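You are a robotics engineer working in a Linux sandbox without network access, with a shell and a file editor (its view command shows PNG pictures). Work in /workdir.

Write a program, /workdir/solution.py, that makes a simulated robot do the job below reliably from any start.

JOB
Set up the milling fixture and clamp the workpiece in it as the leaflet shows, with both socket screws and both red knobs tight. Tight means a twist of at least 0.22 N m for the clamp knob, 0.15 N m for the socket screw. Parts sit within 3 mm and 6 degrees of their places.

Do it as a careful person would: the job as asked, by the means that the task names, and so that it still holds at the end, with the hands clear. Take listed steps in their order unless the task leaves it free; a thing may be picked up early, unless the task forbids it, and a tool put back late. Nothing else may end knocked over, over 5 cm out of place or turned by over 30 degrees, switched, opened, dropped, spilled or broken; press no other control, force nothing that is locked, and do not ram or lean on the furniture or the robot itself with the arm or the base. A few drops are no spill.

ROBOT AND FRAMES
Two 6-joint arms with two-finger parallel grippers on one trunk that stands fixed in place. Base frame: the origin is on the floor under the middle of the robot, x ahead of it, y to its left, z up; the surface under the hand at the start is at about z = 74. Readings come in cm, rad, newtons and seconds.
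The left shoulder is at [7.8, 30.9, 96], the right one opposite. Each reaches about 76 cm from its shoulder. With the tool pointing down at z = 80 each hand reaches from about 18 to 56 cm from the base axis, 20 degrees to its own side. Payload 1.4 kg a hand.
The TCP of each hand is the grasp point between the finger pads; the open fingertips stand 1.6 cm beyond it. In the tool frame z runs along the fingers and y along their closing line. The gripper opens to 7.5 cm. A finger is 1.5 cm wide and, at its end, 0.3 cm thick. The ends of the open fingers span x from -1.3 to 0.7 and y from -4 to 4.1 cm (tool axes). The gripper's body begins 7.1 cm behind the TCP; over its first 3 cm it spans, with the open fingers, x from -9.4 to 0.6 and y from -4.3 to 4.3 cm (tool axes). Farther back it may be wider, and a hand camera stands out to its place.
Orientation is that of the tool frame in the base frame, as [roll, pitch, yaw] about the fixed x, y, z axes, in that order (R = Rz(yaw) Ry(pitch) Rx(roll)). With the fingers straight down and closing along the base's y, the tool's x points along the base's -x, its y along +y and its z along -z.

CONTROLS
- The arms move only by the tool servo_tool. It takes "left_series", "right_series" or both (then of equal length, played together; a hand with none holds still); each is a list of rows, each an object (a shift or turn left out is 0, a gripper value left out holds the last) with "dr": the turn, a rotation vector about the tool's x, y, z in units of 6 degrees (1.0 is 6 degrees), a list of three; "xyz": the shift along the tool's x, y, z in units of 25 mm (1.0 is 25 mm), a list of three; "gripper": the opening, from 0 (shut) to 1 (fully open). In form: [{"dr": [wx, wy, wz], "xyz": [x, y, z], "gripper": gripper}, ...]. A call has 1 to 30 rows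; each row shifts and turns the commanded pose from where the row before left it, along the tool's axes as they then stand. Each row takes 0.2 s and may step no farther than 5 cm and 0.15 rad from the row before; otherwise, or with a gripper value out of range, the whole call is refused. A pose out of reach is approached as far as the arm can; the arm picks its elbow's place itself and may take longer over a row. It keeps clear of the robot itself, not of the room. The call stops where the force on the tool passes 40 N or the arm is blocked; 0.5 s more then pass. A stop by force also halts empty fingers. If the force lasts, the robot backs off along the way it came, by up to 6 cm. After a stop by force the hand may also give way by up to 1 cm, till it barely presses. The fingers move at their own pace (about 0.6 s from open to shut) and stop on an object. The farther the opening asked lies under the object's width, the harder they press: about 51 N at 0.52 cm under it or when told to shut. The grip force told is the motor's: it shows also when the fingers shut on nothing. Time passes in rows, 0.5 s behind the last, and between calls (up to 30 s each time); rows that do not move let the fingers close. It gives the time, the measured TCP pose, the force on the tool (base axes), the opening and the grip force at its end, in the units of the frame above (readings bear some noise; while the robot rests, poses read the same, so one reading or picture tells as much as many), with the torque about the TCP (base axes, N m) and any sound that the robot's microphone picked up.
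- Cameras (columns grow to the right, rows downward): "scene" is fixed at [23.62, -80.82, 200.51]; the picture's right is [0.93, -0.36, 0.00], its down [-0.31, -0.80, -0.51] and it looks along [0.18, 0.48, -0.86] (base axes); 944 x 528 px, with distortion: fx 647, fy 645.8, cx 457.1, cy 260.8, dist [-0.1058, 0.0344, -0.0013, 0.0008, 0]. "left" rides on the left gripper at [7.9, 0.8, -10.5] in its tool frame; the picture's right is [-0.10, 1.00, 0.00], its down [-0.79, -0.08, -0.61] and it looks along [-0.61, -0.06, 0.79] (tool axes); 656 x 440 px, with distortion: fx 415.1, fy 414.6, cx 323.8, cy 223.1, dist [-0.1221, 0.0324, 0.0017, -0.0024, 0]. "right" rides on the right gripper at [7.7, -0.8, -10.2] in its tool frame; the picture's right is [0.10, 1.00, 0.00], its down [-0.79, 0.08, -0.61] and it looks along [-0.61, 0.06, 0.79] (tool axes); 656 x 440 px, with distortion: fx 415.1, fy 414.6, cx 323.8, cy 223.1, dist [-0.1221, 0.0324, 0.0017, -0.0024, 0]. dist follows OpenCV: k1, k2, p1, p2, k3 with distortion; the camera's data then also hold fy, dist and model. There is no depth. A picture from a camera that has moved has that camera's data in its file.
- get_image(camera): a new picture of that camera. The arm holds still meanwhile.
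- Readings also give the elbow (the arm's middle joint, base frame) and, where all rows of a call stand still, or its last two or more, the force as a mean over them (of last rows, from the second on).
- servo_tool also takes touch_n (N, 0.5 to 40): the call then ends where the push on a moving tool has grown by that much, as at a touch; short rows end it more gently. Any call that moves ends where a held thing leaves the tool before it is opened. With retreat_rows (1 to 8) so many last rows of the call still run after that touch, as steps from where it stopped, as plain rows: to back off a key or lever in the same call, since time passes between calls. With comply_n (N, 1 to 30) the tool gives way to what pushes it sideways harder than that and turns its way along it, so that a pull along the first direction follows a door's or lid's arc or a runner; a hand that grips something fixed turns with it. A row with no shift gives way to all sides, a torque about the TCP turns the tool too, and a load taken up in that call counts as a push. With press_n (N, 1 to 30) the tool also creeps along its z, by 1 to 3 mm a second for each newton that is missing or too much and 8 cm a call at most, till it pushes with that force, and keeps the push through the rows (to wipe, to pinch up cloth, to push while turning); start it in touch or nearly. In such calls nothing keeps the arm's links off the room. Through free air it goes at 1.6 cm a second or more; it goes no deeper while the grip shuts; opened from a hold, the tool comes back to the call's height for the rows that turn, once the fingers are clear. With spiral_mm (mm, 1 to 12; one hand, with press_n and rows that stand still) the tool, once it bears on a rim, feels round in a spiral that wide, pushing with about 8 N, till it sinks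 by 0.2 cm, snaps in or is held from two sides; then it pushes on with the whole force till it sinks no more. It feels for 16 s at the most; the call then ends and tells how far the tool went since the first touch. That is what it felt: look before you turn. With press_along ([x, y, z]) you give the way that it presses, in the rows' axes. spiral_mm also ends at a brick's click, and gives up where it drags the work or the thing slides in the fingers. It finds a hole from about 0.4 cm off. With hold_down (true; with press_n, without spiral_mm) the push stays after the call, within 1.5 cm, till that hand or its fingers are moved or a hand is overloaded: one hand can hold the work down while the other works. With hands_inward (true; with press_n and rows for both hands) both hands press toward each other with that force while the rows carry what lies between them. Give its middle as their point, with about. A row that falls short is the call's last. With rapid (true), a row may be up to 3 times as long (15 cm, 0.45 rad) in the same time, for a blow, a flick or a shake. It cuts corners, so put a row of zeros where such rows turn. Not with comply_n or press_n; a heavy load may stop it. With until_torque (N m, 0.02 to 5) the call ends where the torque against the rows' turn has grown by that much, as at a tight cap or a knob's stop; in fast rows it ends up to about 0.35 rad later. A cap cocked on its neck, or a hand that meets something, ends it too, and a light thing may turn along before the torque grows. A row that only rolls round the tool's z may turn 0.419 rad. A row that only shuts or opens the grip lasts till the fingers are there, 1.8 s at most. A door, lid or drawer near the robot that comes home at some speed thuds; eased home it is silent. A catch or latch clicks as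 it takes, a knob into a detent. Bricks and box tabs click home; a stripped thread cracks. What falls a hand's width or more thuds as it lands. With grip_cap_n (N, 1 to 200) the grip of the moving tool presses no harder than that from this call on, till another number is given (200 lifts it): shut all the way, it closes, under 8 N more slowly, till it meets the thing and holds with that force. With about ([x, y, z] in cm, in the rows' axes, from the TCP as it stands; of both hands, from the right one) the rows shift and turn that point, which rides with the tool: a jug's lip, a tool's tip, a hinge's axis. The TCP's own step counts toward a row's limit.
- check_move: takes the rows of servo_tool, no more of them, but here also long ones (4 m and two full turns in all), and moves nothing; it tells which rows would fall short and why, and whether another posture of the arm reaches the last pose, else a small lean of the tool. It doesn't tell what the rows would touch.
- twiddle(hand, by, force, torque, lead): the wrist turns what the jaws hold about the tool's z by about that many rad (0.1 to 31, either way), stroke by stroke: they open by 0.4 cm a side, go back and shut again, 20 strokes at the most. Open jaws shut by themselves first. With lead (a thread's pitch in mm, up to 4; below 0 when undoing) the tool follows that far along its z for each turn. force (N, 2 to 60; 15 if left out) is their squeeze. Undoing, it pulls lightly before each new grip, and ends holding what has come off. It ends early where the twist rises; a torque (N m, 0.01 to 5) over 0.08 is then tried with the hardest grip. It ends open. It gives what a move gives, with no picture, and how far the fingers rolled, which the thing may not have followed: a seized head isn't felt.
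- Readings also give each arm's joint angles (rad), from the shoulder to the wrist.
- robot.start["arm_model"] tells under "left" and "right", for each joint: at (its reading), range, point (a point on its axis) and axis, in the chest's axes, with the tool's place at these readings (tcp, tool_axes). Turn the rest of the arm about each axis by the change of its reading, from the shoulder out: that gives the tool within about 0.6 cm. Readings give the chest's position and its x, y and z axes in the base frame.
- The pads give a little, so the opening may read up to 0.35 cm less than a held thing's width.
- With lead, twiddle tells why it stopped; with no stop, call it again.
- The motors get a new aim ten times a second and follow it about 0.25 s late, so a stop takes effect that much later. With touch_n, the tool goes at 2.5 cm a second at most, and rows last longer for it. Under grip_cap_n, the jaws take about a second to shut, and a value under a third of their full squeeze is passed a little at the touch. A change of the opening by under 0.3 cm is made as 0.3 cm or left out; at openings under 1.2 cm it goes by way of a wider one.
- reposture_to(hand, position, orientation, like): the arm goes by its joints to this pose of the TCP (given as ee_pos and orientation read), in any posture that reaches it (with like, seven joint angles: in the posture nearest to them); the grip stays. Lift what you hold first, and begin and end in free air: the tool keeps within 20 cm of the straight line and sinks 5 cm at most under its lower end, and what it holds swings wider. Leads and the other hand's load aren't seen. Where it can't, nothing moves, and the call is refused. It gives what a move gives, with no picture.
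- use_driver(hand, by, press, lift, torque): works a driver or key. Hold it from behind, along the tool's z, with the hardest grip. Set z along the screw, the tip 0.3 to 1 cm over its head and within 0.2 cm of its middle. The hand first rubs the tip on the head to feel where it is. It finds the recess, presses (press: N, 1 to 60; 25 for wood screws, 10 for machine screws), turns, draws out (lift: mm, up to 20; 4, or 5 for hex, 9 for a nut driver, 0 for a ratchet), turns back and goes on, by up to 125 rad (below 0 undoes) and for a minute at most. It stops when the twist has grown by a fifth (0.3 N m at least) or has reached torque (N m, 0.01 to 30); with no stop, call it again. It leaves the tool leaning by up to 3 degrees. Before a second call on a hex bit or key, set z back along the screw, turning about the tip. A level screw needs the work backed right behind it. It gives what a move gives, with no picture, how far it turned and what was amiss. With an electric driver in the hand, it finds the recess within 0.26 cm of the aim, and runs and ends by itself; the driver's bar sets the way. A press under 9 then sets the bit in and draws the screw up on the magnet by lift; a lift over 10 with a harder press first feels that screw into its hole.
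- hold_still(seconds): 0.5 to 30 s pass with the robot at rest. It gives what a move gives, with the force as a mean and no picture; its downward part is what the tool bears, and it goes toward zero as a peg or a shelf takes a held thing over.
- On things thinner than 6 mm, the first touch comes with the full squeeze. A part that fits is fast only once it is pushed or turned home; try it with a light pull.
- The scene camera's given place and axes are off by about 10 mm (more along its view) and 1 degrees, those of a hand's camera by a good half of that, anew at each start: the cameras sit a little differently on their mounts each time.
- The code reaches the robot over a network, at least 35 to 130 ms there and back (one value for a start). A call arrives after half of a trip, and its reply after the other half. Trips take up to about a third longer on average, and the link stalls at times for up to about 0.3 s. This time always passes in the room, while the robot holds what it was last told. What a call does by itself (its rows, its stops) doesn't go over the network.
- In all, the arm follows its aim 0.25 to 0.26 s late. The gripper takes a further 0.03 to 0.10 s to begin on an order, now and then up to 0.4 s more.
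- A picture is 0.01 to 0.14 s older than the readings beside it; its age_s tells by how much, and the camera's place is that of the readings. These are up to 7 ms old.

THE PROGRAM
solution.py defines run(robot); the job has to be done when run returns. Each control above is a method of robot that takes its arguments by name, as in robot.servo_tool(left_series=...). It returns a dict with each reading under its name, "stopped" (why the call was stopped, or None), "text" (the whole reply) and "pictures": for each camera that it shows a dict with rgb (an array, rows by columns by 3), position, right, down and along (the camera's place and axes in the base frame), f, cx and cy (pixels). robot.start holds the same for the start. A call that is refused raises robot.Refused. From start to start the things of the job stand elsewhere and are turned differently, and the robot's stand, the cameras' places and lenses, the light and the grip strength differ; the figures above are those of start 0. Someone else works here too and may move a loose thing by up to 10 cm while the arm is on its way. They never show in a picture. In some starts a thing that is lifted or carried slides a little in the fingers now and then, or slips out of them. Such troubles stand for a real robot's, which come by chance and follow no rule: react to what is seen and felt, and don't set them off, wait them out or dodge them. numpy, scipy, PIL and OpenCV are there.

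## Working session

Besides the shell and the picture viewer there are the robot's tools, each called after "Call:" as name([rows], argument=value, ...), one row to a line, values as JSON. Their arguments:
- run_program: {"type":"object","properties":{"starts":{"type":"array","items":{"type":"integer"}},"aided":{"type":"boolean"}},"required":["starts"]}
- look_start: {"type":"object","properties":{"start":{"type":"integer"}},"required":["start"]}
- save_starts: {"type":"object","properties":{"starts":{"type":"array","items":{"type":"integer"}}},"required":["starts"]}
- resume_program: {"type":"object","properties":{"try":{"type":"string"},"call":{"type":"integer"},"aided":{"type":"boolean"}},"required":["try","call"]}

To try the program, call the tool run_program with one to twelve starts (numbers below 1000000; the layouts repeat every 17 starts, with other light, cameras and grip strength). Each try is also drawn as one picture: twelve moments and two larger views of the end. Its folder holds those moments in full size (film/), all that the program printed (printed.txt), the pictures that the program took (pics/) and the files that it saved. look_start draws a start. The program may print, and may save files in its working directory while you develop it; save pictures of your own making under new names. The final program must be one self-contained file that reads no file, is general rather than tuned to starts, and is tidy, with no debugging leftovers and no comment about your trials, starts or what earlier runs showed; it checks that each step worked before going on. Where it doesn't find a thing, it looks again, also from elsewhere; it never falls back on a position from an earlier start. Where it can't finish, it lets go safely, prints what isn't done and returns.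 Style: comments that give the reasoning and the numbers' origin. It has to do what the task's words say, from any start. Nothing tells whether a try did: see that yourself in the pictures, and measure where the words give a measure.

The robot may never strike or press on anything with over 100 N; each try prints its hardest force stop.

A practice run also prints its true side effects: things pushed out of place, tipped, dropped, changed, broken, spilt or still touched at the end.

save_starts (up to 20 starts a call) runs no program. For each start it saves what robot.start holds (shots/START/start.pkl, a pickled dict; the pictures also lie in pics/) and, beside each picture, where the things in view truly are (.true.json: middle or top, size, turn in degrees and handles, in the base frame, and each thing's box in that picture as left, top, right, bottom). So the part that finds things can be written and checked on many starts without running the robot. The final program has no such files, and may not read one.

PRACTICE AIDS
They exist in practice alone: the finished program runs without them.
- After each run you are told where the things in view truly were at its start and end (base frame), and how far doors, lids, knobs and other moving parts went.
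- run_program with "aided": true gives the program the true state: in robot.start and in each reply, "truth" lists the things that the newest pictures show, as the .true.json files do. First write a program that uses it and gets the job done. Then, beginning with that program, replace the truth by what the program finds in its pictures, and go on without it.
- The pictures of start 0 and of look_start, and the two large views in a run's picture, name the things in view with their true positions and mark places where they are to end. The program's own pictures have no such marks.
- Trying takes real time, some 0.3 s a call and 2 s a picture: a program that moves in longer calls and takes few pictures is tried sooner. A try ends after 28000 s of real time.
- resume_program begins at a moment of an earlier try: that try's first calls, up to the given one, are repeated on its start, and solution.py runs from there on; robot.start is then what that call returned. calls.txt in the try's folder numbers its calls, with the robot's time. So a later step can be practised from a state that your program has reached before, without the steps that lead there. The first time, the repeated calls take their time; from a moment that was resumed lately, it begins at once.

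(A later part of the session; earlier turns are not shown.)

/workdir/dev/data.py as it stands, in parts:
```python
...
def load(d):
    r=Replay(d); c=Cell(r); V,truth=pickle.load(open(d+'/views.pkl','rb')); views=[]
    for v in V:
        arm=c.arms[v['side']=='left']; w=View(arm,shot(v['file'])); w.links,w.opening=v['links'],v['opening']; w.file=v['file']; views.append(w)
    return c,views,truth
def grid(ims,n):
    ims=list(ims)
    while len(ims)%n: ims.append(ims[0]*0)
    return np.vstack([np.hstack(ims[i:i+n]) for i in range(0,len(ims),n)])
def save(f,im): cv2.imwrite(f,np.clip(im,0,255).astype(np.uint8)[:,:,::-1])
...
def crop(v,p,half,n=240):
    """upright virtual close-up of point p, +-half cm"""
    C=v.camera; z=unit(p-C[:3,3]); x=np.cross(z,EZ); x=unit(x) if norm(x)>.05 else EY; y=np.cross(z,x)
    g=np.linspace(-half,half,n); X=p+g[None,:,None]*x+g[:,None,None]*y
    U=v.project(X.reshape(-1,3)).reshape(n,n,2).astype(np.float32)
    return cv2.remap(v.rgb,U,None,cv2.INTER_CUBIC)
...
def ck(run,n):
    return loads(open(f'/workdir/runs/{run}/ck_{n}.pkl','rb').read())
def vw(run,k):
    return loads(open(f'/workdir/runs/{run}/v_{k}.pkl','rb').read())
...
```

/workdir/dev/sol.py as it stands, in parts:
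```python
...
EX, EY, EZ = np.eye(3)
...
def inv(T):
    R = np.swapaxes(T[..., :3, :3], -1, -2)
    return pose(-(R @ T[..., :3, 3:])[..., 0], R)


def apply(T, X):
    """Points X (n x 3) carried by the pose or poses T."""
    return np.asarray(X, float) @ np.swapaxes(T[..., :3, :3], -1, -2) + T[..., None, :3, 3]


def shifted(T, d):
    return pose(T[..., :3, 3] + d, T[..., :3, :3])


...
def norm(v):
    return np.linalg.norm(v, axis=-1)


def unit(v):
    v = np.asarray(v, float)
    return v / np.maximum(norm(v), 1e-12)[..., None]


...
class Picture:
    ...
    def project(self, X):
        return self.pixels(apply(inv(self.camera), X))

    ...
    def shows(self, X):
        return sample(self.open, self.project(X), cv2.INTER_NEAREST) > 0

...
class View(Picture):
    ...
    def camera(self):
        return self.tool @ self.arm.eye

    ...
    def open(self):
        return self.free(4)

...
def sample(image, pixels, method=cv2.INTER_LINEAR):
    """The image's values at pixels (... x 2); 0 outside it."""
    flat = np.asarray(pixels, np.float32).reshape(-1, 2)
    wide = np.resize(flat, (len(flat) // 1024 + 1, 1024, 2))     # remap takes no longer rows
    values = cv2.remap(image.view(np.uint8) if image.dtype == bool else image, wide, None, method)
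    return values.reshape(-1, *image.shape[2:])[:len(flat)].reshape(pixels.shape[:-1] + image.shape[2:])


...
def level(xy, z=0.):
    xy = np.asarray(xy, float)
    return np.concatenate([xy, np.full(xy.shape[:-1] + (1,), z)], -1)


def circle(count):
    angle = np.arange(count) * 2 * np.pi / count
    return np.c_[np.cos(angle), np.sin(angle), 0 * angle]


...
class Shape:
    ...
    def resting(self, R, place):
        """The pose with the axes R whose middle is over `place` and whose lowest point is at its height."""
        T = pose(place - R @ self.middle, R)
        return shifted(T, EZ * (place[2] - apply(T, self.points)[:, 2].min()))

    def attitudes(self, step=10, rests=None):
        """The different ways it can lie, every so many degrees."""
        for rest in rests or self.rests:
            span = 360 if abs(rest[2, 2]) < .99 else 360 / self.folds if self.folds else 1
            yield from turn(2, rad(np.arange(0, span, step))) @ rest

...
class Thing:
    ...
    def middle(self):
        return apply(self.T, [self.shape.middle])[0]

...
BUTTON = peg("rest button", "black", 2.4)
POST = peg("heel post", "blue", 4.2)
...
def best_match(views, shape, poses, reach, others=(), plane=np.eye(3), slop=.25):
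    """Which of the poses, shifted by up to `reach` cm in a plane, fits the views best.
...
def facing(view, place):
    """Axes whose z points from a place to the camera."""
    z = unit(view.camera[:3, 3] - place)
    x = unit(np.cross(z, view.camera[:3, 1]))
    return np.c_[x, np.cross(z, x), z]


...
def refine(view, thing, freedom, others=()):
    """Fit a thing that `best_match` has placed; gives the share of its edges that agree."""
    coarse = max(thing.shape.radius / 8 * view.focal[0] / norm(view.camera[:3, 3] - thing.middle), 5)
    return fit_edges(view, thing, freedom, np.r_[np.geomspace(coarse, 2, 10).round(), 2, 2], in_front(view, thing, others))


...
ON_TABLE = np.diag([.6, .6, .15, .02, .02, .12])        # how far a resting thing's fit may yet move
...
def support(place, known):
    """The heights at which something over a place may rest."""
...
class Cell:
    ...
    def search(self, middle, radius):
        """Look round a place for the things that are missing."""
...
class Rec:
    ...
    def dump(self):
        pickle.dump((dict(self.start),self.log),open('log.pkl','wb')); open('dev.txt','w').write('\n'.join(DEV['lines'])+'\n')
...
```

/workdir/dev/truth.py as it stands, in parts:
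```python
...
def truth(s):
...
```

View /workdir/v/a.png

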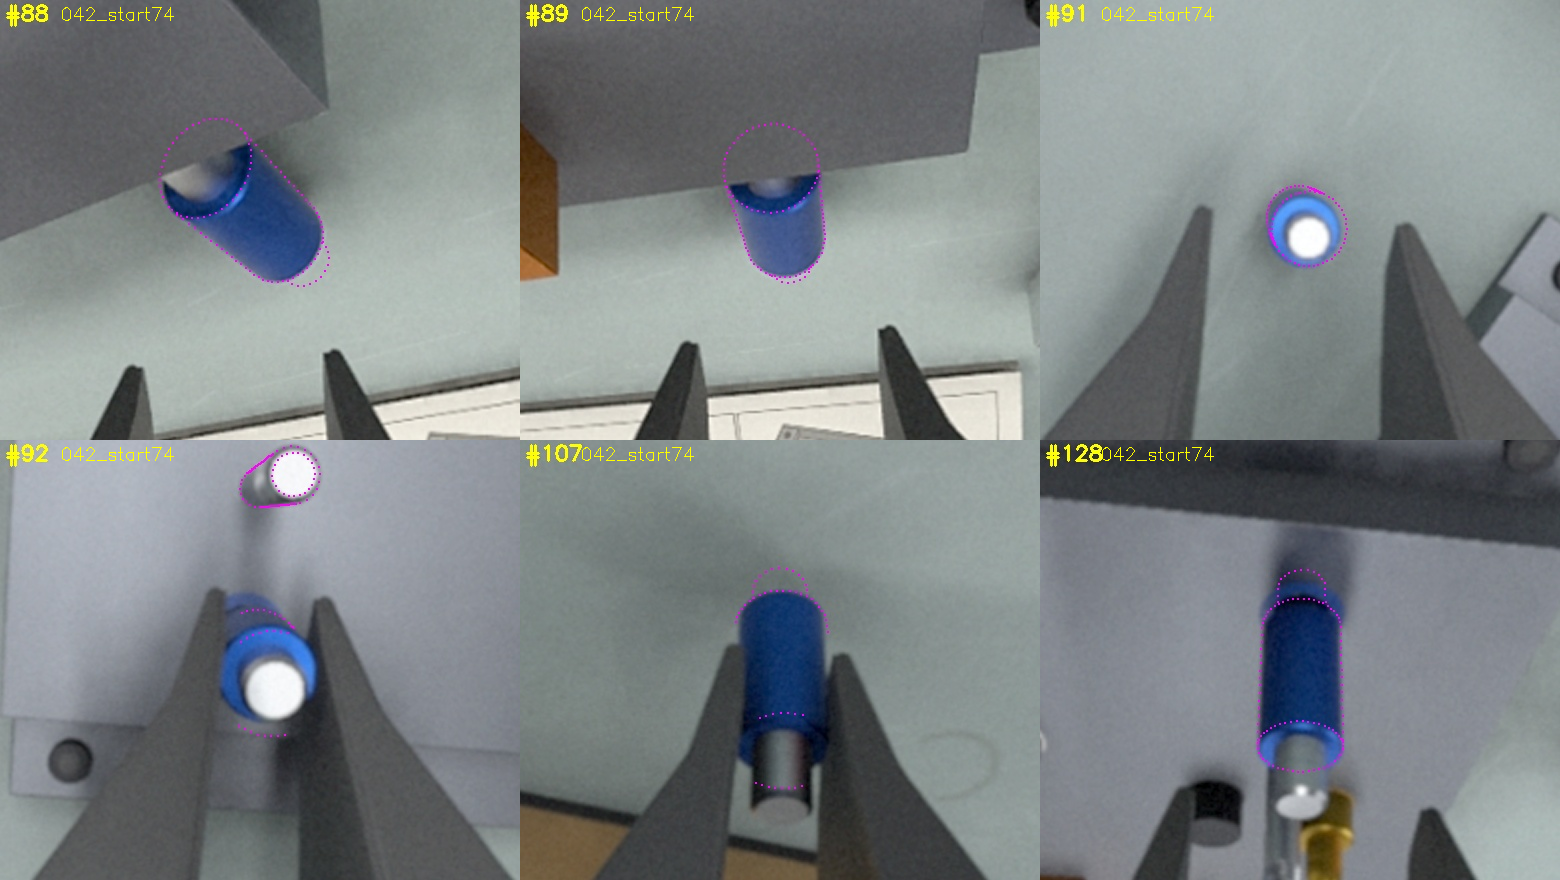

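```bash
cd /workdir; cat dev/src/55_fit.py
```

```text
# --------------------------------------------------------------------------- fitting a shape to pictures

def shown_edges(picture, thing, others=()):
    """The thing's edges that a picture should show: points, pixels, normals and lengths (px)."""
    camera = picture.camera
    edges = thing.shape.outline(apply(inv(thing.T), [camera[:3, 3]])[0])
    X, seen = apply(thing.T, edges[:, :3]), inv(camera) @ thing.T
    at = picture.pixels(apply(seen, edges[:, :3]))
    step = picture.pixels(apply(seen, edges[:, :3] + edges[:, 3:6])) - at
    shown = sample(picture.open, at, cv2.INTER_NEAREST) > 0
    for other in others:
        shown &= ~other.hides(camera[:3, 3], X)
    return X[shown], at[shown], unit(step[shown])[:, ::-1] * [-1, 1], norm(step[shown])


def in_front(picture, thing, others):
    """Those of the other things that may hide some of a thing."""
    sight = np.linspace(thing.middle, picture.camera[:3, 3], 25)
    return [other for other in others if other is not thing and other.distance(sight).min() < thing.shape.radius + .5]


def hidden(picture, z, things):
    """The pixels at which one of the things stands before the height z."""
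    mask = picture.covered(things) > 0
    X = picture.on_level(np.argwhere(mask)[:, ::-1], z)
    mask[mask] = np.any([thing.hides(picture.camera[:3, 3], X) for thing in things], 0)
    return mask


def edge_field(image, table):
    """Two layers: the edges' doubled direction, at full length where they are clear."""
    dx, dy = (cv2.Sobel(image, cv2.CV_32F, *order, scale=1 / 8) for order in ((1, 0), (0, 1)))
    xx, yy, xy = (dx * dx).sum(2), (dy * dy).sum(2), (dx * dy).sum(2)
    return (np.dstack([xx - yy, 2 * xy]) / (xx + yy + (.045 * table.mean()) ** 2)[..., None]).astype(np.float32)


def doubled(normals):
    return np.stack([normals[..., 0] ** 2 - normals[..., 1] ** 2, 2 * normals[..., 0] * normals[..., 1]], -1)


def features(patch, colour):
    """Three layers: the edge field and the colour's mask."""
    table = patch.view.arm.table
    inner = cv2.erode(patch.open.view(np.uint8), np.ones((3, 3), np.uint8))
    # Shadows pass for black too, so that colour counts the more the darker it is.
    worth = np.clip(1.6 - 3.5 * (patch.image / table).mean(2), 0, 1) if colour == "black" else 1.
    layers = np.dstack([edge_field(cv2.GaussianBlur(patch.image, (0, 0), .7), table),
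                        np.where(coloured(patch.image, table, colour), worth, -1)])
    return (layers * inner[..., None]).astype(np.float32)


def likeness(patch, layers, thing, reach, others, clear):
    """How well the picture fits the thing (1 at best), for each shift of up to `reach` pixels."""
    _, at, normals, length = shown_edges(patch, thing, others)
    template = np.zeros_like(layers)
    column, row = np.round(at).astype(int).T
    np.add.at(template[..., :2], (row, column), doubled(normals) * length[:, None] * .5 / (length.sum() + 10))
    seen = inv(patch.camera) @ thing.T
    own = patch.paint([apply(seen, piece.points) for piece in thing.shape.pieces if piece.colour == thing.shape.colour])
    whole = patch.covered([thing])
    around = cv2.dilate(own, np.ones((7, 7), np.uint8)) > cv2.dilate(own, np.ones((3, 3), np.uint8))
    inside = own > patch.paint([apply(seen, [x, y, thing.shape.height] + r * circle(12)) for x, y, r in thing.shape.holes])
    for mask, sign in ((inside & clear, 1), (around & clear & (whole == 0), -1)):
        template[..., 2] += mask * (sign * .25 / (mask.sum() + 5))
    return cv2.matchTemplate(layers, np.ascontiguousarray(template[reach:-reach, reach:-reach]), cv2.TM_CCORR)


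def best_match(views, shape, poses, reach, others=(), plane=np.eye(3), slop=.25):
    """Which of the poses, shifted by up to `reach` cm in a plane, fits the views best.

    The poses lie near one another. The views may disagree by `slop` cm. Gives the score and the thing.
    """
    step = shape.radius / 16
    things = [Thing(shape, T) for T in poses]
    frame = pose(np.mean([thing.middle for thing in things], 0), plane)
    pixels, spread = int(reach / step) + 1, np.ones((2 * int(slop / step + .5) + 1,) * 2, np.uint8)
    scores = 0
    for view in views:
        steepness = max(unit(view.camera[:3, 3] - frame[:3, 3]) @ plane[:, 2], .5)
        patch = Patch(view, frame, reach + 1.3 * shape.radius / steepness, step)
        layers, hiding = features(patch, shape.colour), in_front(view, things[0], others)
        clear = ~hidden(patch, apply(poses[0], shape.points)[:, 2].max() - .4, hiding)
        maps = [likeness(patch, layers, thing, pixels, hiding, clear) for thing in things]
        scores = scores + np.array([.9 * cv2.dilate(m, spread) + .1 * cv2.GaussianBlur(m, (0, 0), 2) for m in maps])
    which, row, column = np.unravel_index(scores.argmax(), scores.shape)
    return scores.max() / len(views), Thing(shape, shifted(poses[which], plane @ [column - pixels, pixels - row, 0] * step))


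def facing(view, place):
    """Axes whose z points from a place to the camera."""
    z = unit(view.camera[:3, 3] - place)
    x = unit(np.cross(z, view.camera[:3, 1]))
    return np.c_[x, np.cross(z, x), z]


def fit_edges(picture, thing, freedom, reaches, others=()):
    """Move a thing until its edges lie on those in a picture.

    The columns of `freedom` (6 x n) are the nudges about its middle that it is likely to need.
    Gives the share of its edges that agree.
    """
    start, pivot, amounts = thing.T, thing.middle, np.zeros(freedom.shape[1])
    camera = picture.camera
    for reach in reaches:
        X, at, normals, length = shown_edges(picture, thing, others)
        if len(X) < 8:
            return 0
        offset, height = find_edges(picture.image, at, normals, np.zeros((len(X), 3)), reach)
        weight = np.minimum(length / 6, 1) * np.clip(height / 10 - .4, 0, 1) / (1 + (offset * 2 / reach) ** 2) ** 2 * 9 / reach ** 2
        J = edge_rows(picture, camera, X, normals, thing.middle) @ freedom
        amounts = amounts + np.linalg.solve(J.T * weight @ J + np.eye(len(amounts)), J.T @ (weight * offset) - amounts)
        nudge = freedom @ amounts
        thing.T = shifted(about(pivot, rot(nudge[3:])) @ start, nudge[:3])
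    return length @ ((abs(offset) < .9) & (height > 7)) / length.sum()


def refine(view, thing, freedom, others=()):
    """Fit a thing that `best_match` has placed; gives the share of its edges that agree."""
    coarse = max(thing.shape.radius / 8 * view.focal[0] / norm(view.camera[:3, 3] - thing.middle), 5)
    return fit_edges(view, thing, freedom, np.r_[np.geomspace(coarse, 2, 10).round(), 2, 2], in_front(view, thing, others))


def register(view, marks, others, near, plate=True):
    """Mend a close view's pose on the plate and on `marks`, things whose places are exact.

    Edges count the more the closer they are to the point `near`. Each view starts from the
    calibration alone, or errors along the line of sight would add up.
    """
    former, view.mend = view.mend, np.eye(4)
    camera = view.camera
    eye = camera[:3, 3]
    edges = [(PLATE_EDGES, None)] * plate
    for mark in marks:
        own = mark.shape.outline(apply(inv(mark.T), [eye])[0])
        edges.append((np.c_[apply(mark.T, own[:, :3]), unit(own[:, 3:6]) @ mark.T[:3, :3].T, 0 * own[:, :3]], mark))
    edges = np.vstack([own[~np.any([other.hides(eye, own[:, :3] + slack) for other in (*marks, *others)
                                    if other is not mark for slack in .12 * circle(4)], axis=0)] for own, mark in edges])
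    edges = edges[view.shows(edges[:, :3]) & (edges[:, 2] > -.05)]
    # First the shift across the line of sight is searched for, as the calibration may be 5 mm off here.
    X, steps = apply(inv(camera), edges[:, :3]), np.arange(-.6, .61, .04)
    normals = unit(view.project(edges[:, :3] + .01 * edges[:, 3:6]) - view.pixels(X))[:, ::-1] * [-1, 1]
    shifts = corners(steps, steps, [0]) @ (camera[:3, :3].T @ facing(view, near)).T
    field = cv2.GaussianBlur(edge_field(view.image, view.arm.table) * view.open[..., None], (0, 0), 1)
    weight = 1 / (1 + (norm(edges[:, :3] - near) / 8) ** 2)
    score = (sample(field, view.pixels(X - shifts[:, None])) * doubled(normals)).sum(2) @ weight
    shift = shifts[(score * (1 - .3 * norm(shifts) ** 2)).argmax()]
    camera, information, good, share = fit_camera(view, camera @ pose(shift), edges, (4, 4, 3, 3, 2, 2), .12)
    view.mend = camera @ inv(view.camera) if good > 25 and share > .3 else former
    view.arm.shift = near - apply(inv(view.mend), [near])[0]
    return good, share


ON_TABLE = np.diag([.6, .6, .15, .02, .02, .12])        # how far a resting thing's fit may yet move


def recognise(view, thing, reach, heights, others):
    """The best fits of a thing: about as it is thought to lie, and in each way that it can lie within `reach` cm.

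    Gives (quality, thing) pairs, best first; the quality is the mean of the match and of the
    share of edges that agree.
    """
    shape, plane, fits = thing.shape, facing(view, thing.middle), []
    lifts = [z - apply(thing.T, shape.points)[:, 2].min() for z in heights]
    searches = [([shifted(thing.T, EZ * next((lift for lift in lifts if abs(lift) < .5), 0))], .5)]
    searches += [([shape.resting(R, level(thing.middle[:2], z)) for R in shape.attitudes(rests=[rest])], reach)
                 for rest, z in itertools.product(shape.rests, heights)]
    for poses, reach in searches:
        score, seen = best_match([view], shape, poses, reach, others, plane, 0)
        # It was shifted across the line of sight; along that line it gets back to its height.
        sight = seen.middle - view.camera[:3, 3]
        seen.T = shifted(seen.T, sight * np.clip((poses[0][2, 3] - seen.T[2, 3]) / min(sight[2], -1), -.3, .3))
        if score > .2:
            turns = rad([-10, -5, 0, 5, 10] if shape.folds or abs(seen.T[2, 2]) < .9 else [0])
            score, seen = best_match([view], shape, [about(seen.middle, R) @ seen.T for R in turn(2, turns)], .3, others, plane, 0)
            score += refine(view, seen, ON_TABLE, others)
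            sight, rise = seen.middle - view.camera[:3, 3], seen.T[2, 3] - poses[0][2, 3]
            seen.T = shifted(seen.T, sight * (np.clip(rise, -.25, .25) - rise) / min(sight[2], -5))
        # Most things stand. A screw seen from above looks much the same at any height, but nothing is inside another thing.
        buried = any((other.distance(apply(seen.T, shape.skin)) < -.4).mean() > .3 for other in others if fits)
        stays = not fits and thing.middle[2] > 0
        # Straight from above, a glaring face may pass for the other end.
        flips = plane[2, 2] > .93 and seen.T[2, 2] * thing.T[2, 2] < -.9
        fits.append((score / 2 - .04 * (shape is not SCREW and seen.T[2, 2] < .9) - .2 * (buried or flips) + .06 * stays, seen))
    return sorted(fits, key=lambda fit: -fit[0])


def fit_in_hand(view, shape, grasp, others=()):
    """Where a part sits between the fingers; the pads leave it only their own plane to move in.

    Gives the share of its edges that agree, and its pose in the tool frame.
    """
    tool = view.tool
    whole, shown = (shown_edges(view, Thing(shape, tool @ grasp), things)[3].sum() for things in ((), others))
    if shown < max(.4 * whole, 115):        # a few edges fit anywhere; a screw seen end on has about 75 px
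        return 0, grasp
    x, y, z = tool[:3, :3].T
    pivot = tool[:3, 3] + z
    across = np.cross(y, unit(pivot - view.camera[:3, 3]))
    field = cv2.GaussianBlur(edge_field(view.image, view.arm.table) * view.open[..., None], (0, 0), 1)
    freedom = np.zeros((6, 5))
    freedom[:3, :3], freedom[3:, 3], freedom[3:, 4] = np.c_[.15 * x, .03 * y, .15 * z], .05 * y, .005 * z
    steps, fits = np.arange(-.8, .81, .04), []
    for angle in rad(np.arange(-30, 31, 5)):
        thing = Thing(shape, about(pivot, rot(y * angle)) @ tool @ grasp)
        X, _, normals, length = shown_edges(view, thing, others)
        found = (sample(field, view.project(X + steps[:, None, None] * across)) * doubled(normals)).sum(2)
        score = found @ length / (length.sum() + 10) * (1 - .4 * abs(steps))
        thing.T = shifted(thing.T, steps[score.argmax()] * across)
        fits.append((score.max() * (1 - .5 * abs(angle)), angle, thing))
    rated = []
    for _, angle, thing in sorted(fits, key=lambda fit: -fit[0] - (abs(fit[1]) < .01))[:4]:
        share = fit_edges(view, thing, freedom, (5, 4, 4, 3, 3, 2, 2, 2), others)
        change = gap(thing.T, tool @ grasp)
        # Parts seldom tip in the fingers.
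        doubt = .15 * (norm(change[3:]) > .07) + .3 * norm(change[3:]) + .05 * norm(change[:3])
        rated.append((share - doubt, share, inv(tool) @ thing.T))
    return max(rated, key=lambda fit: fit[0])[1:]
```

```bash
cd /workdir; cat dev/src/60_find.py; sed -n 95,176p dev/src/30_view.py
```

```text
# --------------------------------------------------------------------------- finding things on the table

TABLE_MIDDLE, TABLE_HALF = np.array([8., 0]), np.array([27.5, 65])      # the part of it that the arms reach
EXPECTED = {PLUG_BLOCK: 1, KEY_BLOCK: 1, KEY: 1, KNOB: 2, POST: 2, BLOCK: 1, PIN: 2, WASHER: 2,
            STRAP: 2, BUTTON: 2, SCREW: 2, WORKPIECE: 1, BALL: 1}


def table_colour(views):
    """The commonest colour where the table must be, beside the plate."""
    spots = corners(np.arange(-15, 20, 1.), np.r_[-60:-18, 18:60], [TABLE])
    return np.median(np.vstack([sample(view.image, view.project(spots[view.shows(spots)])) for view in views]), axis=0)


def find_leaflet(views):
    """The leaflet's foot is a straight line with bare table before it and none behind."""
    frame = pose([32, 0, TABLE])
    patches = [Patch(view, frame, (24, 55), .5) for view in views]
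    seen = sum(patch.open for patch in patches)
    bare = sum(patch.open & coloured(patch.image, patch.view.arm.table, "table") for patch in patches)
    table = np.where(seen > 0, np.where(bare > .3 * seen, 1, -1), 0).astype(np.float32)
    behind, before = corners((.5, 2, 4, 6), np.arange(-20, 21), [0]), corners((-.7, -1.5, -3), np.arange(-20, 21), [0])
    beside = corners((0, 1, 2, 3), (-24, -23, -22, 22, 23, 24), [0])
    T = pose(corners(np.arange(16, 44, .5), np.arange(-24, 25, 1.5), [TABLE])[:, None], turn(2, rad(np.arange(-40, 41, 2))))
    pixel = lambda X: (X - frame[:3, 3])[..., :2] * [2, -2] + (patches[0].size - 1) / 2
    value = lambda X: sum(sample(table, pixel(T[..., :3, :] @ [*point, 1])) for point in X)
    score = value(before) + value(beside) - value(behind)
    return Thing(LEAFLET, T[np.unravel_index(score.argmax(), score.shape)])


def unexplained(view, colour, known):
    """The pixels of a colour, and those that no known thing accounts for.

    A dropped part may lie on one of the large things, and shows there unless it has their colour.
    """
    mask = coloured(view.image, view.arm.table, colour) & view.open
    bases = [thing for thing in known if thing.shape in (PLATE, WORKPIECE, PLUG_BLOCK, KEY_BLOCK) and colour not in ("steel", "wood")]
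    for base in bases:
        if colour == "black" and (under := (view.covered([base]) > 0) & view.open).any():
            light = view.image.mean(2)
            mask &= (view.covered([base], 4) == 0) | (light < .5 * np.median(light[under]))
    rings = [Thing(RING, pose(level(hole))) for hole in HOLES]
    clear = view.covered([thing for thing in known if thing not in bases] + rings, 4) == 0
    mask = cv2.morphologyEx((mask & clear).view(np.uint8), cv2.MORPH_OPEN, np.ones((3, 3), np.uint8))
    return cv2.dilate(mask, np.ones((5, 5), np.uint8)), clear


def candidates(views, colour, known, middle, half, heights):
    """Places where most views show the colour and no known thing accounts for it; largest first."""
    loose = [unexplained(view, colour, known) for view in views]
    found = []
    for z in heights:
        votes = voters = 0
        for view, (mask, clear) in zip(views, loose):
            patch = Patch(view, pose(level(middle, z)), half, .25)
            patch.fine = 1
            weight = patch.open * patch.redrawn(clear) / norm(view.camera[:3, 3] - patch.on_level(
                np.dstack(np.meshgrid(*map(np.arange, patch.size))), z)) ** 2
            votes, voters = votes + weight * patch.redrawn(mask), voters + weight
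        _, _, stats, middles = cv2.connectedComponentsWithStats((votes > .6 * voters + 1e-4).view(np.uint8))
        found += [(area / 16, patch.place(*at)) for area, at in zip(stats[1:, 4], middles[1:]) if area > 5]
    kept = []
    for area, place in sorted(found, key=lambda x: -x[0]):
        if all(norm((place - other)[:2]) > 1 + .4 * np.sqrt(size) for size, other in kept):
            kept.append((area, place))
    return kept


def best_views(views, place, radius, known, count=3):
    """The nearest views that show all round a place."""
    X = place + np.vstack([radius * circle(8), radius / 2 * circle(4), [[0, 0, 0], EZ]])
    rated = []
    for view in views:
        eye = view.camera[:3, 3]
        shown = view.shows(X)
        if shown.mean() > .4 and unit(eye - place)[2] > .4:
            for thing in known:
                shown &= ~thing.hides(eye, X) | (thing.distance(X) < 0)
            rated.append((shown.mean() ** 4 / norm(eye - place), view))
    rated.sort(key=lambda x: -x[0])
    return [view for rating, view in rated[:count] if rating > .3 * rated[0][0]]


def support(place, known):
    """The heights at which something over a place may rest."""
    heights = {TABLE}
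    for thing in known:
        for piece in thing.shape.pieces:
            if not piece.turned and thing.T[2, 2] > .99 and thing.shape is not LEAFLET:
                top = thing.T[2, 3] + piece.points[:, 2].max()
                if piece.distance(apply(inv(thing.T), [np.r_[place[:2], top - .1]]))[0] < .9:
                    heights.add(round(top, 1))
    return sorted(heights)


def identify(views, shapes, place, area, known):
    """The best fit of each shape, on each support, that could be what is seen at a place; the best one first."""
    fits = []
    for shape in shapes:
        own = best_views(views, place, shape.radius * .8, known)
        if own and .025 < area / shape.radius ** 2 < 8:
            for z in [TABLE + .5] if shape is KEY else support(place, known) if shape.radius < 6 else [TABLE]:
                poses = [shape.resting(R, level(place[:2], z)) for R in shape.attitudes()]
                fits.append(best_match(own, shape, poses, .6 + .5 * shape.radius, known))
    return sorted(fits, key=lambda fit: -fit[0])


def overlap(a, b):
    """Whether two things would take up much the same room."""
    return (b.distance(.7 * apply(a.T, a.shape.skin) + .3 * a.middle) < .1).mean() > .45


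def survey(views, known, middle, half, ghosts=()):
    """The things that are still missing, as far as the views show them in a part of the table.

    The large and the bright are taken first, and explain their pixels. `ghosts` are earlier
    finds that a close look didn't bear out; the same one isn't believed a third time.
    """
    missing = {shape: count - sum(thing.shape is shape for thing in known) for shape, count in EXPECTED.items()}
    known, found = list(known), []
    for colour in ("wood", "red", "blue", "yellow", "black", "steel"):
        shapes = [shape for shape in EXPECTED if shape.colour == colour and missing[shape] > 0]
        heights = (TABLE + .6, TABLE + 1.9, TABLE + 3) + (TABLE + 9.6,) * (KEY in shapes)
        for area, place in candidates(views, colour, known, middle, half, heights) if shapes else ():
            if all(thing.distance(place[None])[0] > .2 for _, thing in found):
                fits = identify(views, [shape for shape in shapes if (shape is KEY) == (place[2] > 5)], place, area, known)
                fits = [(score, thing) for score, thing in fits if score > (.33 if colour == "steel" else .4)
                        and not any(overlap(thing, other) for other in known)
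                        and sum(ghost.shape is thing.shape and overlap(thing, ghost) for ghost in ghosts) < 2]
                if fits:
                    found.append(fits[0])
                    known.append(fits[0][1])
    found.sort(key=lambda fit: -fit[0])
    LOG('survey', ' '.join(f'{t.shape.name[-5:]}:{x:.2f}' + (str(t.middle[:2].round(1)) if len(found) < 5 or x < .45 else '') for x, t in found))
    return [thing for shape, count in missing.items() for thing in [thing for _, thing in found if thing.shape is shape][:count]]


        camera = view.camera
        eye = apply(inv(frame), [camera[:3, 3]])[0]
        self.camera = pose(camera[:3, 3], frame[:3, :3] * [1, -1, -1])
        self.size = 2 * np.ceil(np.broadcast_to(half, 2) / step).astype(int) + 1
        self.focal, self.middle = eye[2] / step, (self.size - 1) / 2 + eye[:2] * [1, -1] / step
        ends = np.array([[0, 0], [1, 0], [1, 1], [0, 1]], np.float32) * self.size
        seen = self.rays(ends) @ self.camera[:3, :3].T @ camera[:3, :3]
        square = (seen * np.r_[view.focal, 1] + seen[:, 2:] * np.r_[view.middle, 0])
        self.warp = np.linalg.lstsq(np.c_[ends, np.ones(4)], square, rcond=None)[0].T
        self.fine = int(np.clip(step * view.focal[0] / norm(eye) + .5, 1, 5))
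        ahead = np.tensordot(self.warp[2, :2], np.meshgrid(*map(np.arange, self.size)), 1) + self.warp[2, 2] > 0
        self.open = (self.redrawn(view.open) > .9) & ahead

    def redrawn(self, image):
        """Drawn finer first and then averaged, so that nothing thin is lost."""
        k = self.fine
        warp = self.warp @ [[1 / k, 0, .5 / k - .5], [0, 1 / k, .5 / k - .5], [0, 0, 1]]
        fine = cv2.warpPerspective(image.astype(np.float32, copy=False), warp, tuple(self.size * k),
                                   flags=cv2.INTER_LINEAR | cv2.WARP_INVERSE_MAP)
        return cv2.resize(fine, tuple(self.size), interpolation=cv2.INTER_AREA)

    def image(self):
        return self.redrawn(self.view.image)

    def place(self, column, row):
        return apply(self.frame, [level((np.array([column, row]) - (self.size - 1) / 2) * [1, -1] * self.step)])[0]


def sample(image, pixels, method=cv2.INTER_LINEAR):
    """The image's values at pixels (... x 2); 0 outside it."""
    flat = np.asarray(pixels, np.float32).reshape(-1, 2)
    wide = np.resize(flat, (len(flat) // 1024 + 1, 1024, 2))     # remap takes no longer rows
    values = cv2.remap(image.view(np.uint8) if image.dtype == bool else image, wide, None, method)
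    return values.reshape(-1, *image.shape[2:])[:len(flat)].reshape(pixels.shape[:-1] + image.shape[2:])


def coloured(image, table, colour):
    """The pixels of a colour. Judged against the table's, which takes out light and cast.

    The bounds lie between the clusters that the things form in log(R/G) and log(B/G).
    """
    shade = image / table + .03
    red, blue, light = np.log(shade[..., 0] / shade[..., 1]), np.log(shade[..., 2] / shade[..., 1]), shade.mean(-1)
    grey = (abs(red) < .3) & (abs(blue) < .3)
    return {"red": (red > .45) & (blue > -.35),
            "blue": (blue > .35) & (red < -.15),
            "yellow": (blue < -.62) & (red > .05),
            "wood": (blue > -.7) & (blue < -.17) & (red > .14) & (red < .6),
            "black": grey & (light < np.where(red + blue > .08, .7, .45)),
            "steel": grey & (red + blue > .07) & (light > .35),
            "table": (abs(red) < .04) & (abs(blue) < .05) & (light > .45)}[colour]


def find_edges(image, pixels, normals, contrast, reach):
    """Search along each normal for a clear step nearby; gives its offset (px) and its height.

    `contrast` weighs the channels of a step outward; where it is zero any step counts.
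    """
    offsets = np.arange(-reach - 1, reach + 1.01, .5)
    along = normals[:, None, ::-1] * [1, -1]
    across = pixels[:, None] + offsets[:, None] * normals[:, None]
    profile = sum(sample(image, across + k * along) ** GAMMA for k in (-1, 0, 1)) / 3
    # Only in linear light does a blurred edge stay in its place; the scale is kept as in the picture.
    profile /= GAMMA * (profile.mean(1, keepdims=True) + 500) ** (1 - 1 / GAMMA)
    slope = profile[:, 2:] - profile[:, :-2]
    step = np.where(contrast.any(1)[:, None], (slope * contrast[:, None]).sum(2), norm(slope))
    a, b, c = step[:, :-2], step[:, 1:-1], step[:, 2:]
    peaks = np.where((b >= a) & (b >= c) & (b > 0), b, 0)
    row, best = np.arange(len(step)), (peaks / (peaks + 25) * np.exp(-(offsets[2:-2] / reach) ** 2)).argmax(1)
    a, b, c = a[row, best], b[row, best], c[row, best]
    return offsets[best + 2] + .5 * np.clip(.5 * (a - c) / np.minimum(a - 2 * b + c, -1e-6), -1, 1), peaks[row, best]


def edge_rows(view, camera, X, normals, pivot):
    """How far points move along their picture normals (px) for a nudge about the pivot."""
    Y = apply(inv(camera), X)
    flat = normals * view.focal / Y[:, 2:]
    g = np.c_[flat, -(flat * Y[:, :2]).sum(1) / Y[:, 2]] @ camera[:3, :3].T
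    return np.c_[g, np.cross(X - pivot, g)]
```

```bash
cd /workdir; cat > dev/t43.py <<'EOF'
"""which end: per-hypothesis raw scores on recorded sights"""
from data import *
import glob,re,sys
from multiprocessing import Pool
def cases():
    for d in sorted(glob.glob('runs/039_*')+glob.glob('runs/04[12]_*')+glob.glob('runs/037_*')):
        if not os.path.exists(d+'/dev.txt'): continue
        last=None
        for l in open(d+'/dev.txt'):
            if m:=re.search(r'== ck (\d+)',l): last=int(m[1])
            if m:=re.search(r'sight (rest button|heel post).* t(\d+) #(\d+)',l): yield d[5:],last,m[1],int(m[2]),int(m[3])
def one(a):
    run,n,name,tilt,k=a
    try: view,(thing,)=vw(run,k); c=ck(run,n)
    except Exception as e: return None
    others=[t for t in c.things if not (t.shape is thing.shape and norm(t.middle-thing.middle)<3)]
    shape,plane=thing.shape,facing(view,thing.middle); z=support(thing.middle,others)[0]; out=[]
    for rest in shape.rests:
        poses=[shape.resting(R,level(thing.middle[:2],z)) for R in shape.attitudes(rests=[rest])]
        score,seen=best_match([view],shape,poses,2,others,plane,0)
        sight=seen.middle-view.camera[:3,3]
        seen.T=shifted(seen.T,sight*np.clip((poses[0][2,3]-seen.T[2,3])/min(sight[2],-1),-.3,.3))
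        score,seen=best_match([view],shape,[seen.T],.3,others,plane,0); sh=refine(view,seen,ON_TABLE,others)
        out.append((score,sh))
    return run,k,name,tilt,plane[2,2],np.array(out)
if __name__=='__main__':
    with Pool(2) as p: R=[r for r in p.map(one,list(cases())) if r]
    pickle.dump(R,open('/tmp/ends_%s.pkl'%sys.argv[1],'wb'))
    for name in ('heel post','rest button'):
        for lo,hi in ((0,.8),(.8,.93),(.93,1.01)):
            up=[r[5].mean(1) for r in R if r[2]==name and r[3]<20 and lo<=r[4]<hi]
            if up: d=np.array([u[0]-max(u[1:]) for u in up]); print(name,'upright, steep',lo,len(d),'lead',np.percentile(d,[0,5,25,50]).round(2))
    for r in R:
        if r[3]>=20: print(r[0],r[1],r[2],'t',r[3],'steep %.2f'%r[4],r[5].mean(1))
EOF
time python3 dev/t43.py a
```

```text
heel post upright, steep 0 36 lead [0.24 0.24 0.25 0.27]
heel post upright, steep 0.93 9 lead [-0.11 -0.08  0.03  0.07]
rest button upright, steep 0 40 lead [0.1  0.12 0.19 0.22]
rest button upright, steep 0.93 2 lead [0.25 0.26 0.27 0.3 ]
039_start52 38 rest button t 180 steep 0.99 [0.73 0.3  0.56]
039_start52 39 rest button t 180 steep 0.65 [0.38 0.58 0.71]
039_start52 40 rest button t 180 steep 0.99 [0.74 0.29 0.57]
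039_start52 41 rest button t 180 steep 0.65 [0.41 0.59 0.68]
039_start52 42 rest button t 180 steep 0.99 [0.74 0.31 0.57]
039_start52 43 rest button t 180 steep 0.65 [0.4  0.55 0.72]
039_start52 44 rest button t 180 steep 0.99 [0.73 0.28 0.57]
039_start52 46 rest button t 90 steep 1.00 [0.36 0.7  0.31]
039_start54 95 heel post t 90 steep 0.76 [0.18 0.73 0.21]
039_start54 97 heel post t 90 steep 0.47 [0.24 0.8  0.34]
041_start56 40 rest button t 90 steep 0.62 [0.08 0.09 0.09]
041_start56 41 rest button t 90 steep 0.99 [0.01 0.01 0.01]
041_start56 42 rest button t 90 steep 0.32 [0.31 0.83 0.38]
041_start56 52 rest button t 90 steep 0.99 [0.4  0.67 0.35]
041_start56 61 heel post t 90 steep 0.73 [0.26 0.8  0.21]
041_start56 62 heel post t 90 steep 0.95 [0.26 0.73 0.23]
041_start56 68 heel post t 90 steep 0.49 [0.23 0.75 0.26]
041_start56 77 heel post t 90 steep 0.46 [0.2  0.73 0.36]
041_start61 34 rest button t 90 steep 0.67 [0.37 0.65 0.31]
041_start61 35 rest button t 90 steep 0.33 [0.33 0.78 0.37]
041_start63 50 rest button t 90 steep 0.87 [0.43 0.71 0.45]
041_start63 52 rest button t 90 steep 1.00 [0.55 0.79 0.45]
042_start68 37 rest button t 180 steep 0.22 [0.35 0.29 0.31]
042_start68 44 rest button t 90 steep 1.00 [0.51 0.76 0.44]
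042_start69 46 rest button t 180 steep 0.99 [0.71 0.29 0.6 ]
042_start69 48 rest button t 90 steep 1.00 [0.43 0.78 0.42]
042_start70 35 rest button t 90 steep 0.55 [0.21 0.13 0.14]
042_start70 36 rest button t 90 steep 0.81 [0.02 0.02 0.02]
042_start70 37 rest button t 90 steep 0.92 [0.39 0.61 0.35]
042_start70 39 rest button t 90 steep 0.35 [0.37 0.76 0.38]
042_start70 49 rest button t 90 steep 0.35 [0.29 0.8  0.45]
042_start70 58 rest button t 90 steep 0.38 [0.34 0.78 0.44]
042_start70 67 rest button t 90 steep 0.35 [0.3  0.8  0.46]
042_start70 76 rest button t 90 steep 0.36 [0.31 0.77 0.41]
042_start74 88 heel post t 90 steep 0.44 [0.1  0.65 0.14]
042_start74 89 heel post t 90 steep 0.41 [0.16 0.67 0.19]
042_start74 91 heel post t 180 steep 0.99 [0.5  0.25 0.56]
042_start74 99 heel post t 180 steep 0.83 [0.6  0.42 0.74]
042_start74 108 heel post t 180 steep 0.97 [0.51 0.27 0.61]
042_start74 116 heel post t 180 steep 0.74 [0.47 0.54 0.74]
real	0m15.395s
user	0m27.083s
sys	0m0.647s
```

```bash
cd /workdir; cat > dev/t44.py <<'EOF'
from data import *
R=pickle.load(open('/tmp/ends_a.pkl','rb'))
sel=[r for r in R if r[3]<20 and r[4]>.93]+[r for r in R if r[3]>170]+[r for r in R if r[3]<20 and r[2]=='rest button' and r[4]<.93][::4]
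ims=[]
for r in sel[:40]:
    v,(t,)=vw(r[0],r[1]); im=np.ascontiguousarray(crop(v,t.middle,2.3,190)); cv2.putText(im,f'{r[0][-2:]}#{r[1]} t{r[3]} {r[4]:.2f}',(3,14),0,.45,(255,255,0),1); ims.append(im)
save('v/a.png',grid(ims,8))
EOF
python3 dev/t44.py
```

```text
(no output)
```

View /workdir/v/a.png

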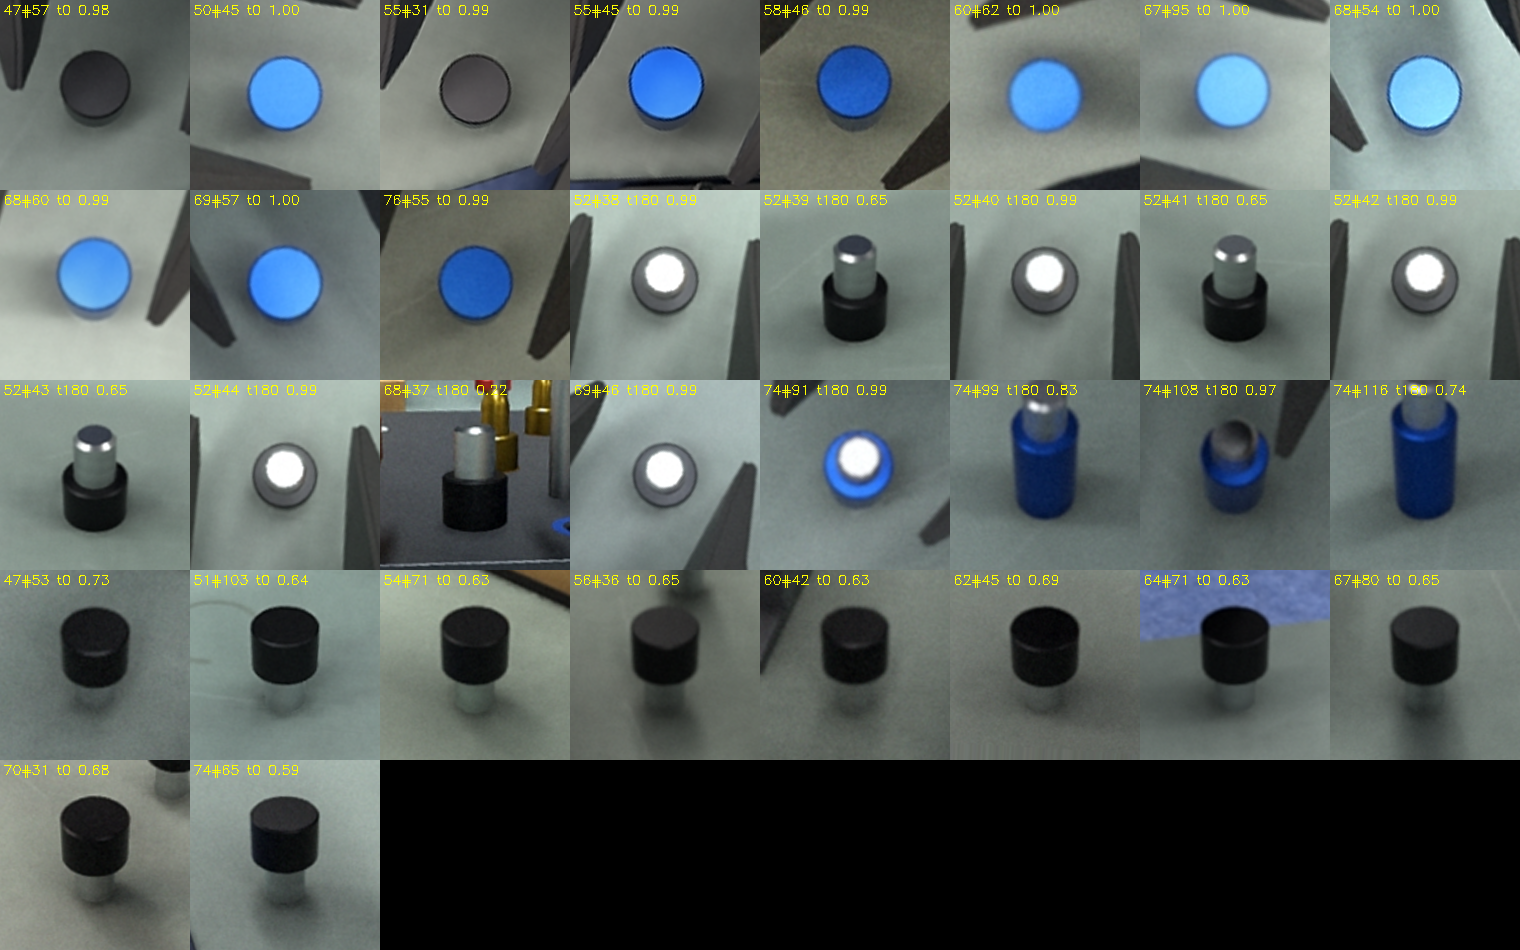

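```bash
cd /workdir; cat > dev/t45.py <<'EOF'
from data import *
import glob,re
def contrast(view,thing):
    eye=apply(inv(thing.T),[view.camera[:3,3]])[0]
    z=1.2 if eye[2]<1.2 else thing.shape.height
    ring=circle(16); steep=abs(unit(eye-z*EZ)[2])
    out=[]
    for P in (.25*ring,.64*ring[ring@eye>0]):
        X=apply(thing.T,P+z*EZ); ok=view.shows(X)
        if ok.mean()<.5: return z==1.2,steep,np.nan
        out.append(np.median(sample(view.image,view.project(X[ok])),0)+.1*view.arm.table)
    return z==1.2,steep,norm(np.log(out[0]/out[1]))
rows=[]
for d in sorted(glob.glob('runs/039_*')+glob.glob('runs/04[12]_*')+glob.glob('runs/037_*')):
    if not os.path.exists(d+'/dev.txt'): continue
    for l in open(d+'/dev.txt'):
        if m:=re.search(r'(sight rest button|sight heel post|check (\S+)).* t(\d+) #(\d+)',l):
            try: v,(t,)=vw(d[5:],int(m[4]))
            except Exception: continue
            if t.shape not in (POST,BUTTON) or norm(t.middle-v.truth[0])>2: continue
            rows.append((d[5:],int(m[4]),m[1][:5],t.shape.name[-4:],int(m[3]),round(t.T[2,2],1),*contrast(v,t),norm(t.middle-v.truth[0])))
for kind in ('sight','check'):
  for nm in ('post','tton'):
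    c=np.array([r[8] for r in rows if r[2]==kind and r[3]==nm and r[4]<20 and r[5]>.9 and r[7]>.3]); print(kind,nm,len(c),np.isnan(c).sum(),np.nanpercentile(c,[50,90,97,100]).round(2))
for r in rows:
    if r[4]>=20 or r[5]<.9 or r[8]>.3: print(r[0][-2:],*r[1:6],'shank' if r[6] else 'plain','steep %.2f c %.2f err %.1f'%r[7:])
EOF
python3 dev/t45.py
```

```text
sight post 55 0 [0.07 0.16 0.2  0.3 ]
sight tton 52 0 [0.07 0.13 0.19 0.24]
check post 52 0 [0.18 0.43 0.56 0.67]
check tton 50 0 [0.09 0.18 0.27 0.58]
35 55 sight tton 180 1.0 plain steep 1.00 c 1.91 err 0.3
35 56 sight tton 180 -1.0 shank steep 0.68 c 1.81 err 0.1
35 57 sight tton 180 1.0 plain steep 1.00 c 1.84 err 0.3
35 58 sight tton 180 -1.0 shank steep 0.69 c 1.81 err 0.1
35 59 sight tton 180 1.0 plain steep 1.00 c 1.88 err 0.3
35 60 sight tton 180 -1.0 shank steep 0.69 c 1.74 err 0.2
35 61 sight tton 180 1.0 plain steep 1.00 c 1.82 err 0.4
35 62 sight tton 180 -1.0 shank steep 0.69 c 1.62 err 0.1
35 63 sight tton 180 1.0 plain steep 1.00 c 1.84 err 0.3
35 64 sight tton 180 -1.0 shank steep 0.69 c 1.74 err 0.2
35 65 sight tton 180 1.0 plain steep 1.00 c 1.85 err 0.3
35 66 sight tton 180 -1.0 shank steep 0.69 c 1.77 err 0.1
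35 67 sight tton 180 1.0 plain steep 1.00 c 1.88 err 0.3
35 68 sight tton 180 -1.0 shank steep 0.69 c 1.70 err 0.1
35 69 sight tton 180 1.0 plain steep 1.00 c 1.83 err 0.3
35 70 sight tton 180 -1.0 shank steep 0.69 c 1.75 err 0.1
35 71 sight tton 180 1.0 plain steep 1.00 c 1.79 err 0.3
35 72 sight tton 180 -1.0 shank steep 0.69 c 1.75 err 0.1
35 73 sight tton 180 1.0 plain steep 1.00 c 1.84 err 0.4
35 74 sight tton 180 -1.0 shank steep 0.69 c 1.72 err 0.1
35 75 sight tton 180 1.0 plain steep 1.00 c 1.83 err 0.3
35 76 sight tton 180 -1.0 shank steep 0.69 c 1.60 err 0.1
35 77 sight tton 180 1.0 plain steep 1.00 c 1.84 err 0.4
41 54 sight post 0 1.0 plain steep 0.63 c 0.30 err 0.4
41 59 sight post 90 0.0 plain steep 0.00 c 0.62 err 0.4
41 61 sight post 90 0.0 plain steep 0.88 c 0.07 err 0.2
46 51 sight tton 90 -0.0 plain steep 0.42 c 0.04 err 0.2
46 53 sight tton 90 0.0 plain steep 0.01 c 0.02 err 0.3
51 117 check post 0 1.0 plain steep 0.51 c 0.34 err 0.0
52 38 sight tton 180 1.0 plain steep 1.00 c 1.59 err 0.3
52 39 sight tton 180 -1.0 shank steep 0.65 c 1.73 err 0.1
52 40 sight tton 180 1.0 plain steep 1.00 c 1.83 err 0.3
52 41 sight tton 180 -1.0 shank steep 0.64 c 1.61 err 0.1
52 42 sight tton 180 1.0 plain steep 1.00 c 1.77 err 0.3
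52 43 sight tton 180 -1.0 shank steep 0.64 c 1.72 err 0.1
52 44 sight tton 180 -1.0 shank steep 0.99 c 1.65 err 0.3
52 46 sight tton 90 -0.0 plain steep 0.02 c 0.09 err 0.3
54 95 sight post 90 0.0 plain steep 0.10 c 0.59 err 0.3
54 97 sight post 90 -0.0 plain steep 0.85 c 0.03 err 0.4
55 44 check post 0 1.0 plain steep 0.59 c 0.50 err 0.1
56 39 check tton 0 1.0 plain steep 0.59 c 0.32 err 0.0
56 42 sight tton 90 0.0 plain steep 0.94 c 0.05 err 0.4
56 52 sight tton 90 -0.0 plain steep 0.03 c 0.08 err 0.4
56 61 sight post 90 0.0 shank steep 0.02 c 0.14 err 1.3
56 62 sight post 90 0.0 shank steep 0.17 c 0.21 err 1.2
56 68 sight post 90 0.0 plain steep 0.84 c 0.07 err 0.1
56 77 sight post 90 0.0 plain steep 0.86 c 0.04 err 0.5
58 43 check post 0 1.0 plain steep 0.58 c 0.54 err 0.0
61 34 sight tton 90 -0.0 plain steep 0.68 c nan err 0.1
61 35 sight tton 90 0.0 plain steep 0.94 c 0.02 err 0.2
62 67 check post 0 1.0 plain steep 0.55 c 0.59 err 0.0
63 50 sight tton 90 -0.0 plain steep 0.43 c 0.04 err 0.2
63 52 sight tton 90 -0.0 plain steep 0.01 c 0.01 err 0.3
66 50 check post 0 1.0 plain steep 0.55 c 0.44 err 0.1
67 94 check post 0 1.0 plain steep 0.51 c 0.32 err 0.0
68 37 sight tton 180 -1.0 shank steep 0.21 c 1.33 err 0.0
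68 44 sight tton 90 -0.0 plain steep 0.00 c 0.10 err 0.6
69 46 sight tton 180 -1.0 shank steep 1.00 c 1.46 err 0.2
69 48 sight tton 90 -0.0 plain steep 0.01 c 0.13 err 0.4
69 51 check tton 0 1.0 plain steep 0.22 c 0.31 err 0.1
70 37 sight tton 90 0.0 shank steep 0.39 c 1.71 err 0.2
70 39 sight tton 90 0.0 plain steep 0.93 c 0.02 err 0.2
70 49 sight tton 90 0.0 plain steep 0.93 c 0.04 err 0.2
70 58 sight tton 90 0.0 plain steep 0.91 c 0.04 err 0.2
70 67 sight tton 90 0.0 plain steep 0.93 c 0.02 err 0.2
70 76 sight tton 90 0.0 plain steep 0.92 c 0.03 err 0.2
70 90 check post 0 1.0 plain steep 0.60 c 0.52 err 0.0
74 77 check tton 0 1.0 plain steep 0.43 c 0.58 err 0.0
74 87 check post 0 1.0 plain steep 0.49 c 0.30 err 0.0
74 88 sight post 90 -0.0 plain steep 0.77 c 1.49 err 1.2
74 89 sight post 90 -0.0 plain steep 0.88 c 1.42 err 1.2
74 91 sight post 180 1.0 plain steep 0.99 c 1.56 err 0.2
74 99 sight post 180 1.0 plain steep 0.81 c 1.30 err 0.7
74 108 sight post 180 1.0 plain steep 0.96 c 0.96 err 0.2
74 116 sight post 180 1.0 plain steep 0.70 c 1.37 err 0.9
74 128 check post 180 1.0 plain steep 0.59 c 0.83 err 1.2
76 52 check post 0 1.0 plain steep 0.58 c 0.67 err 0.0
```

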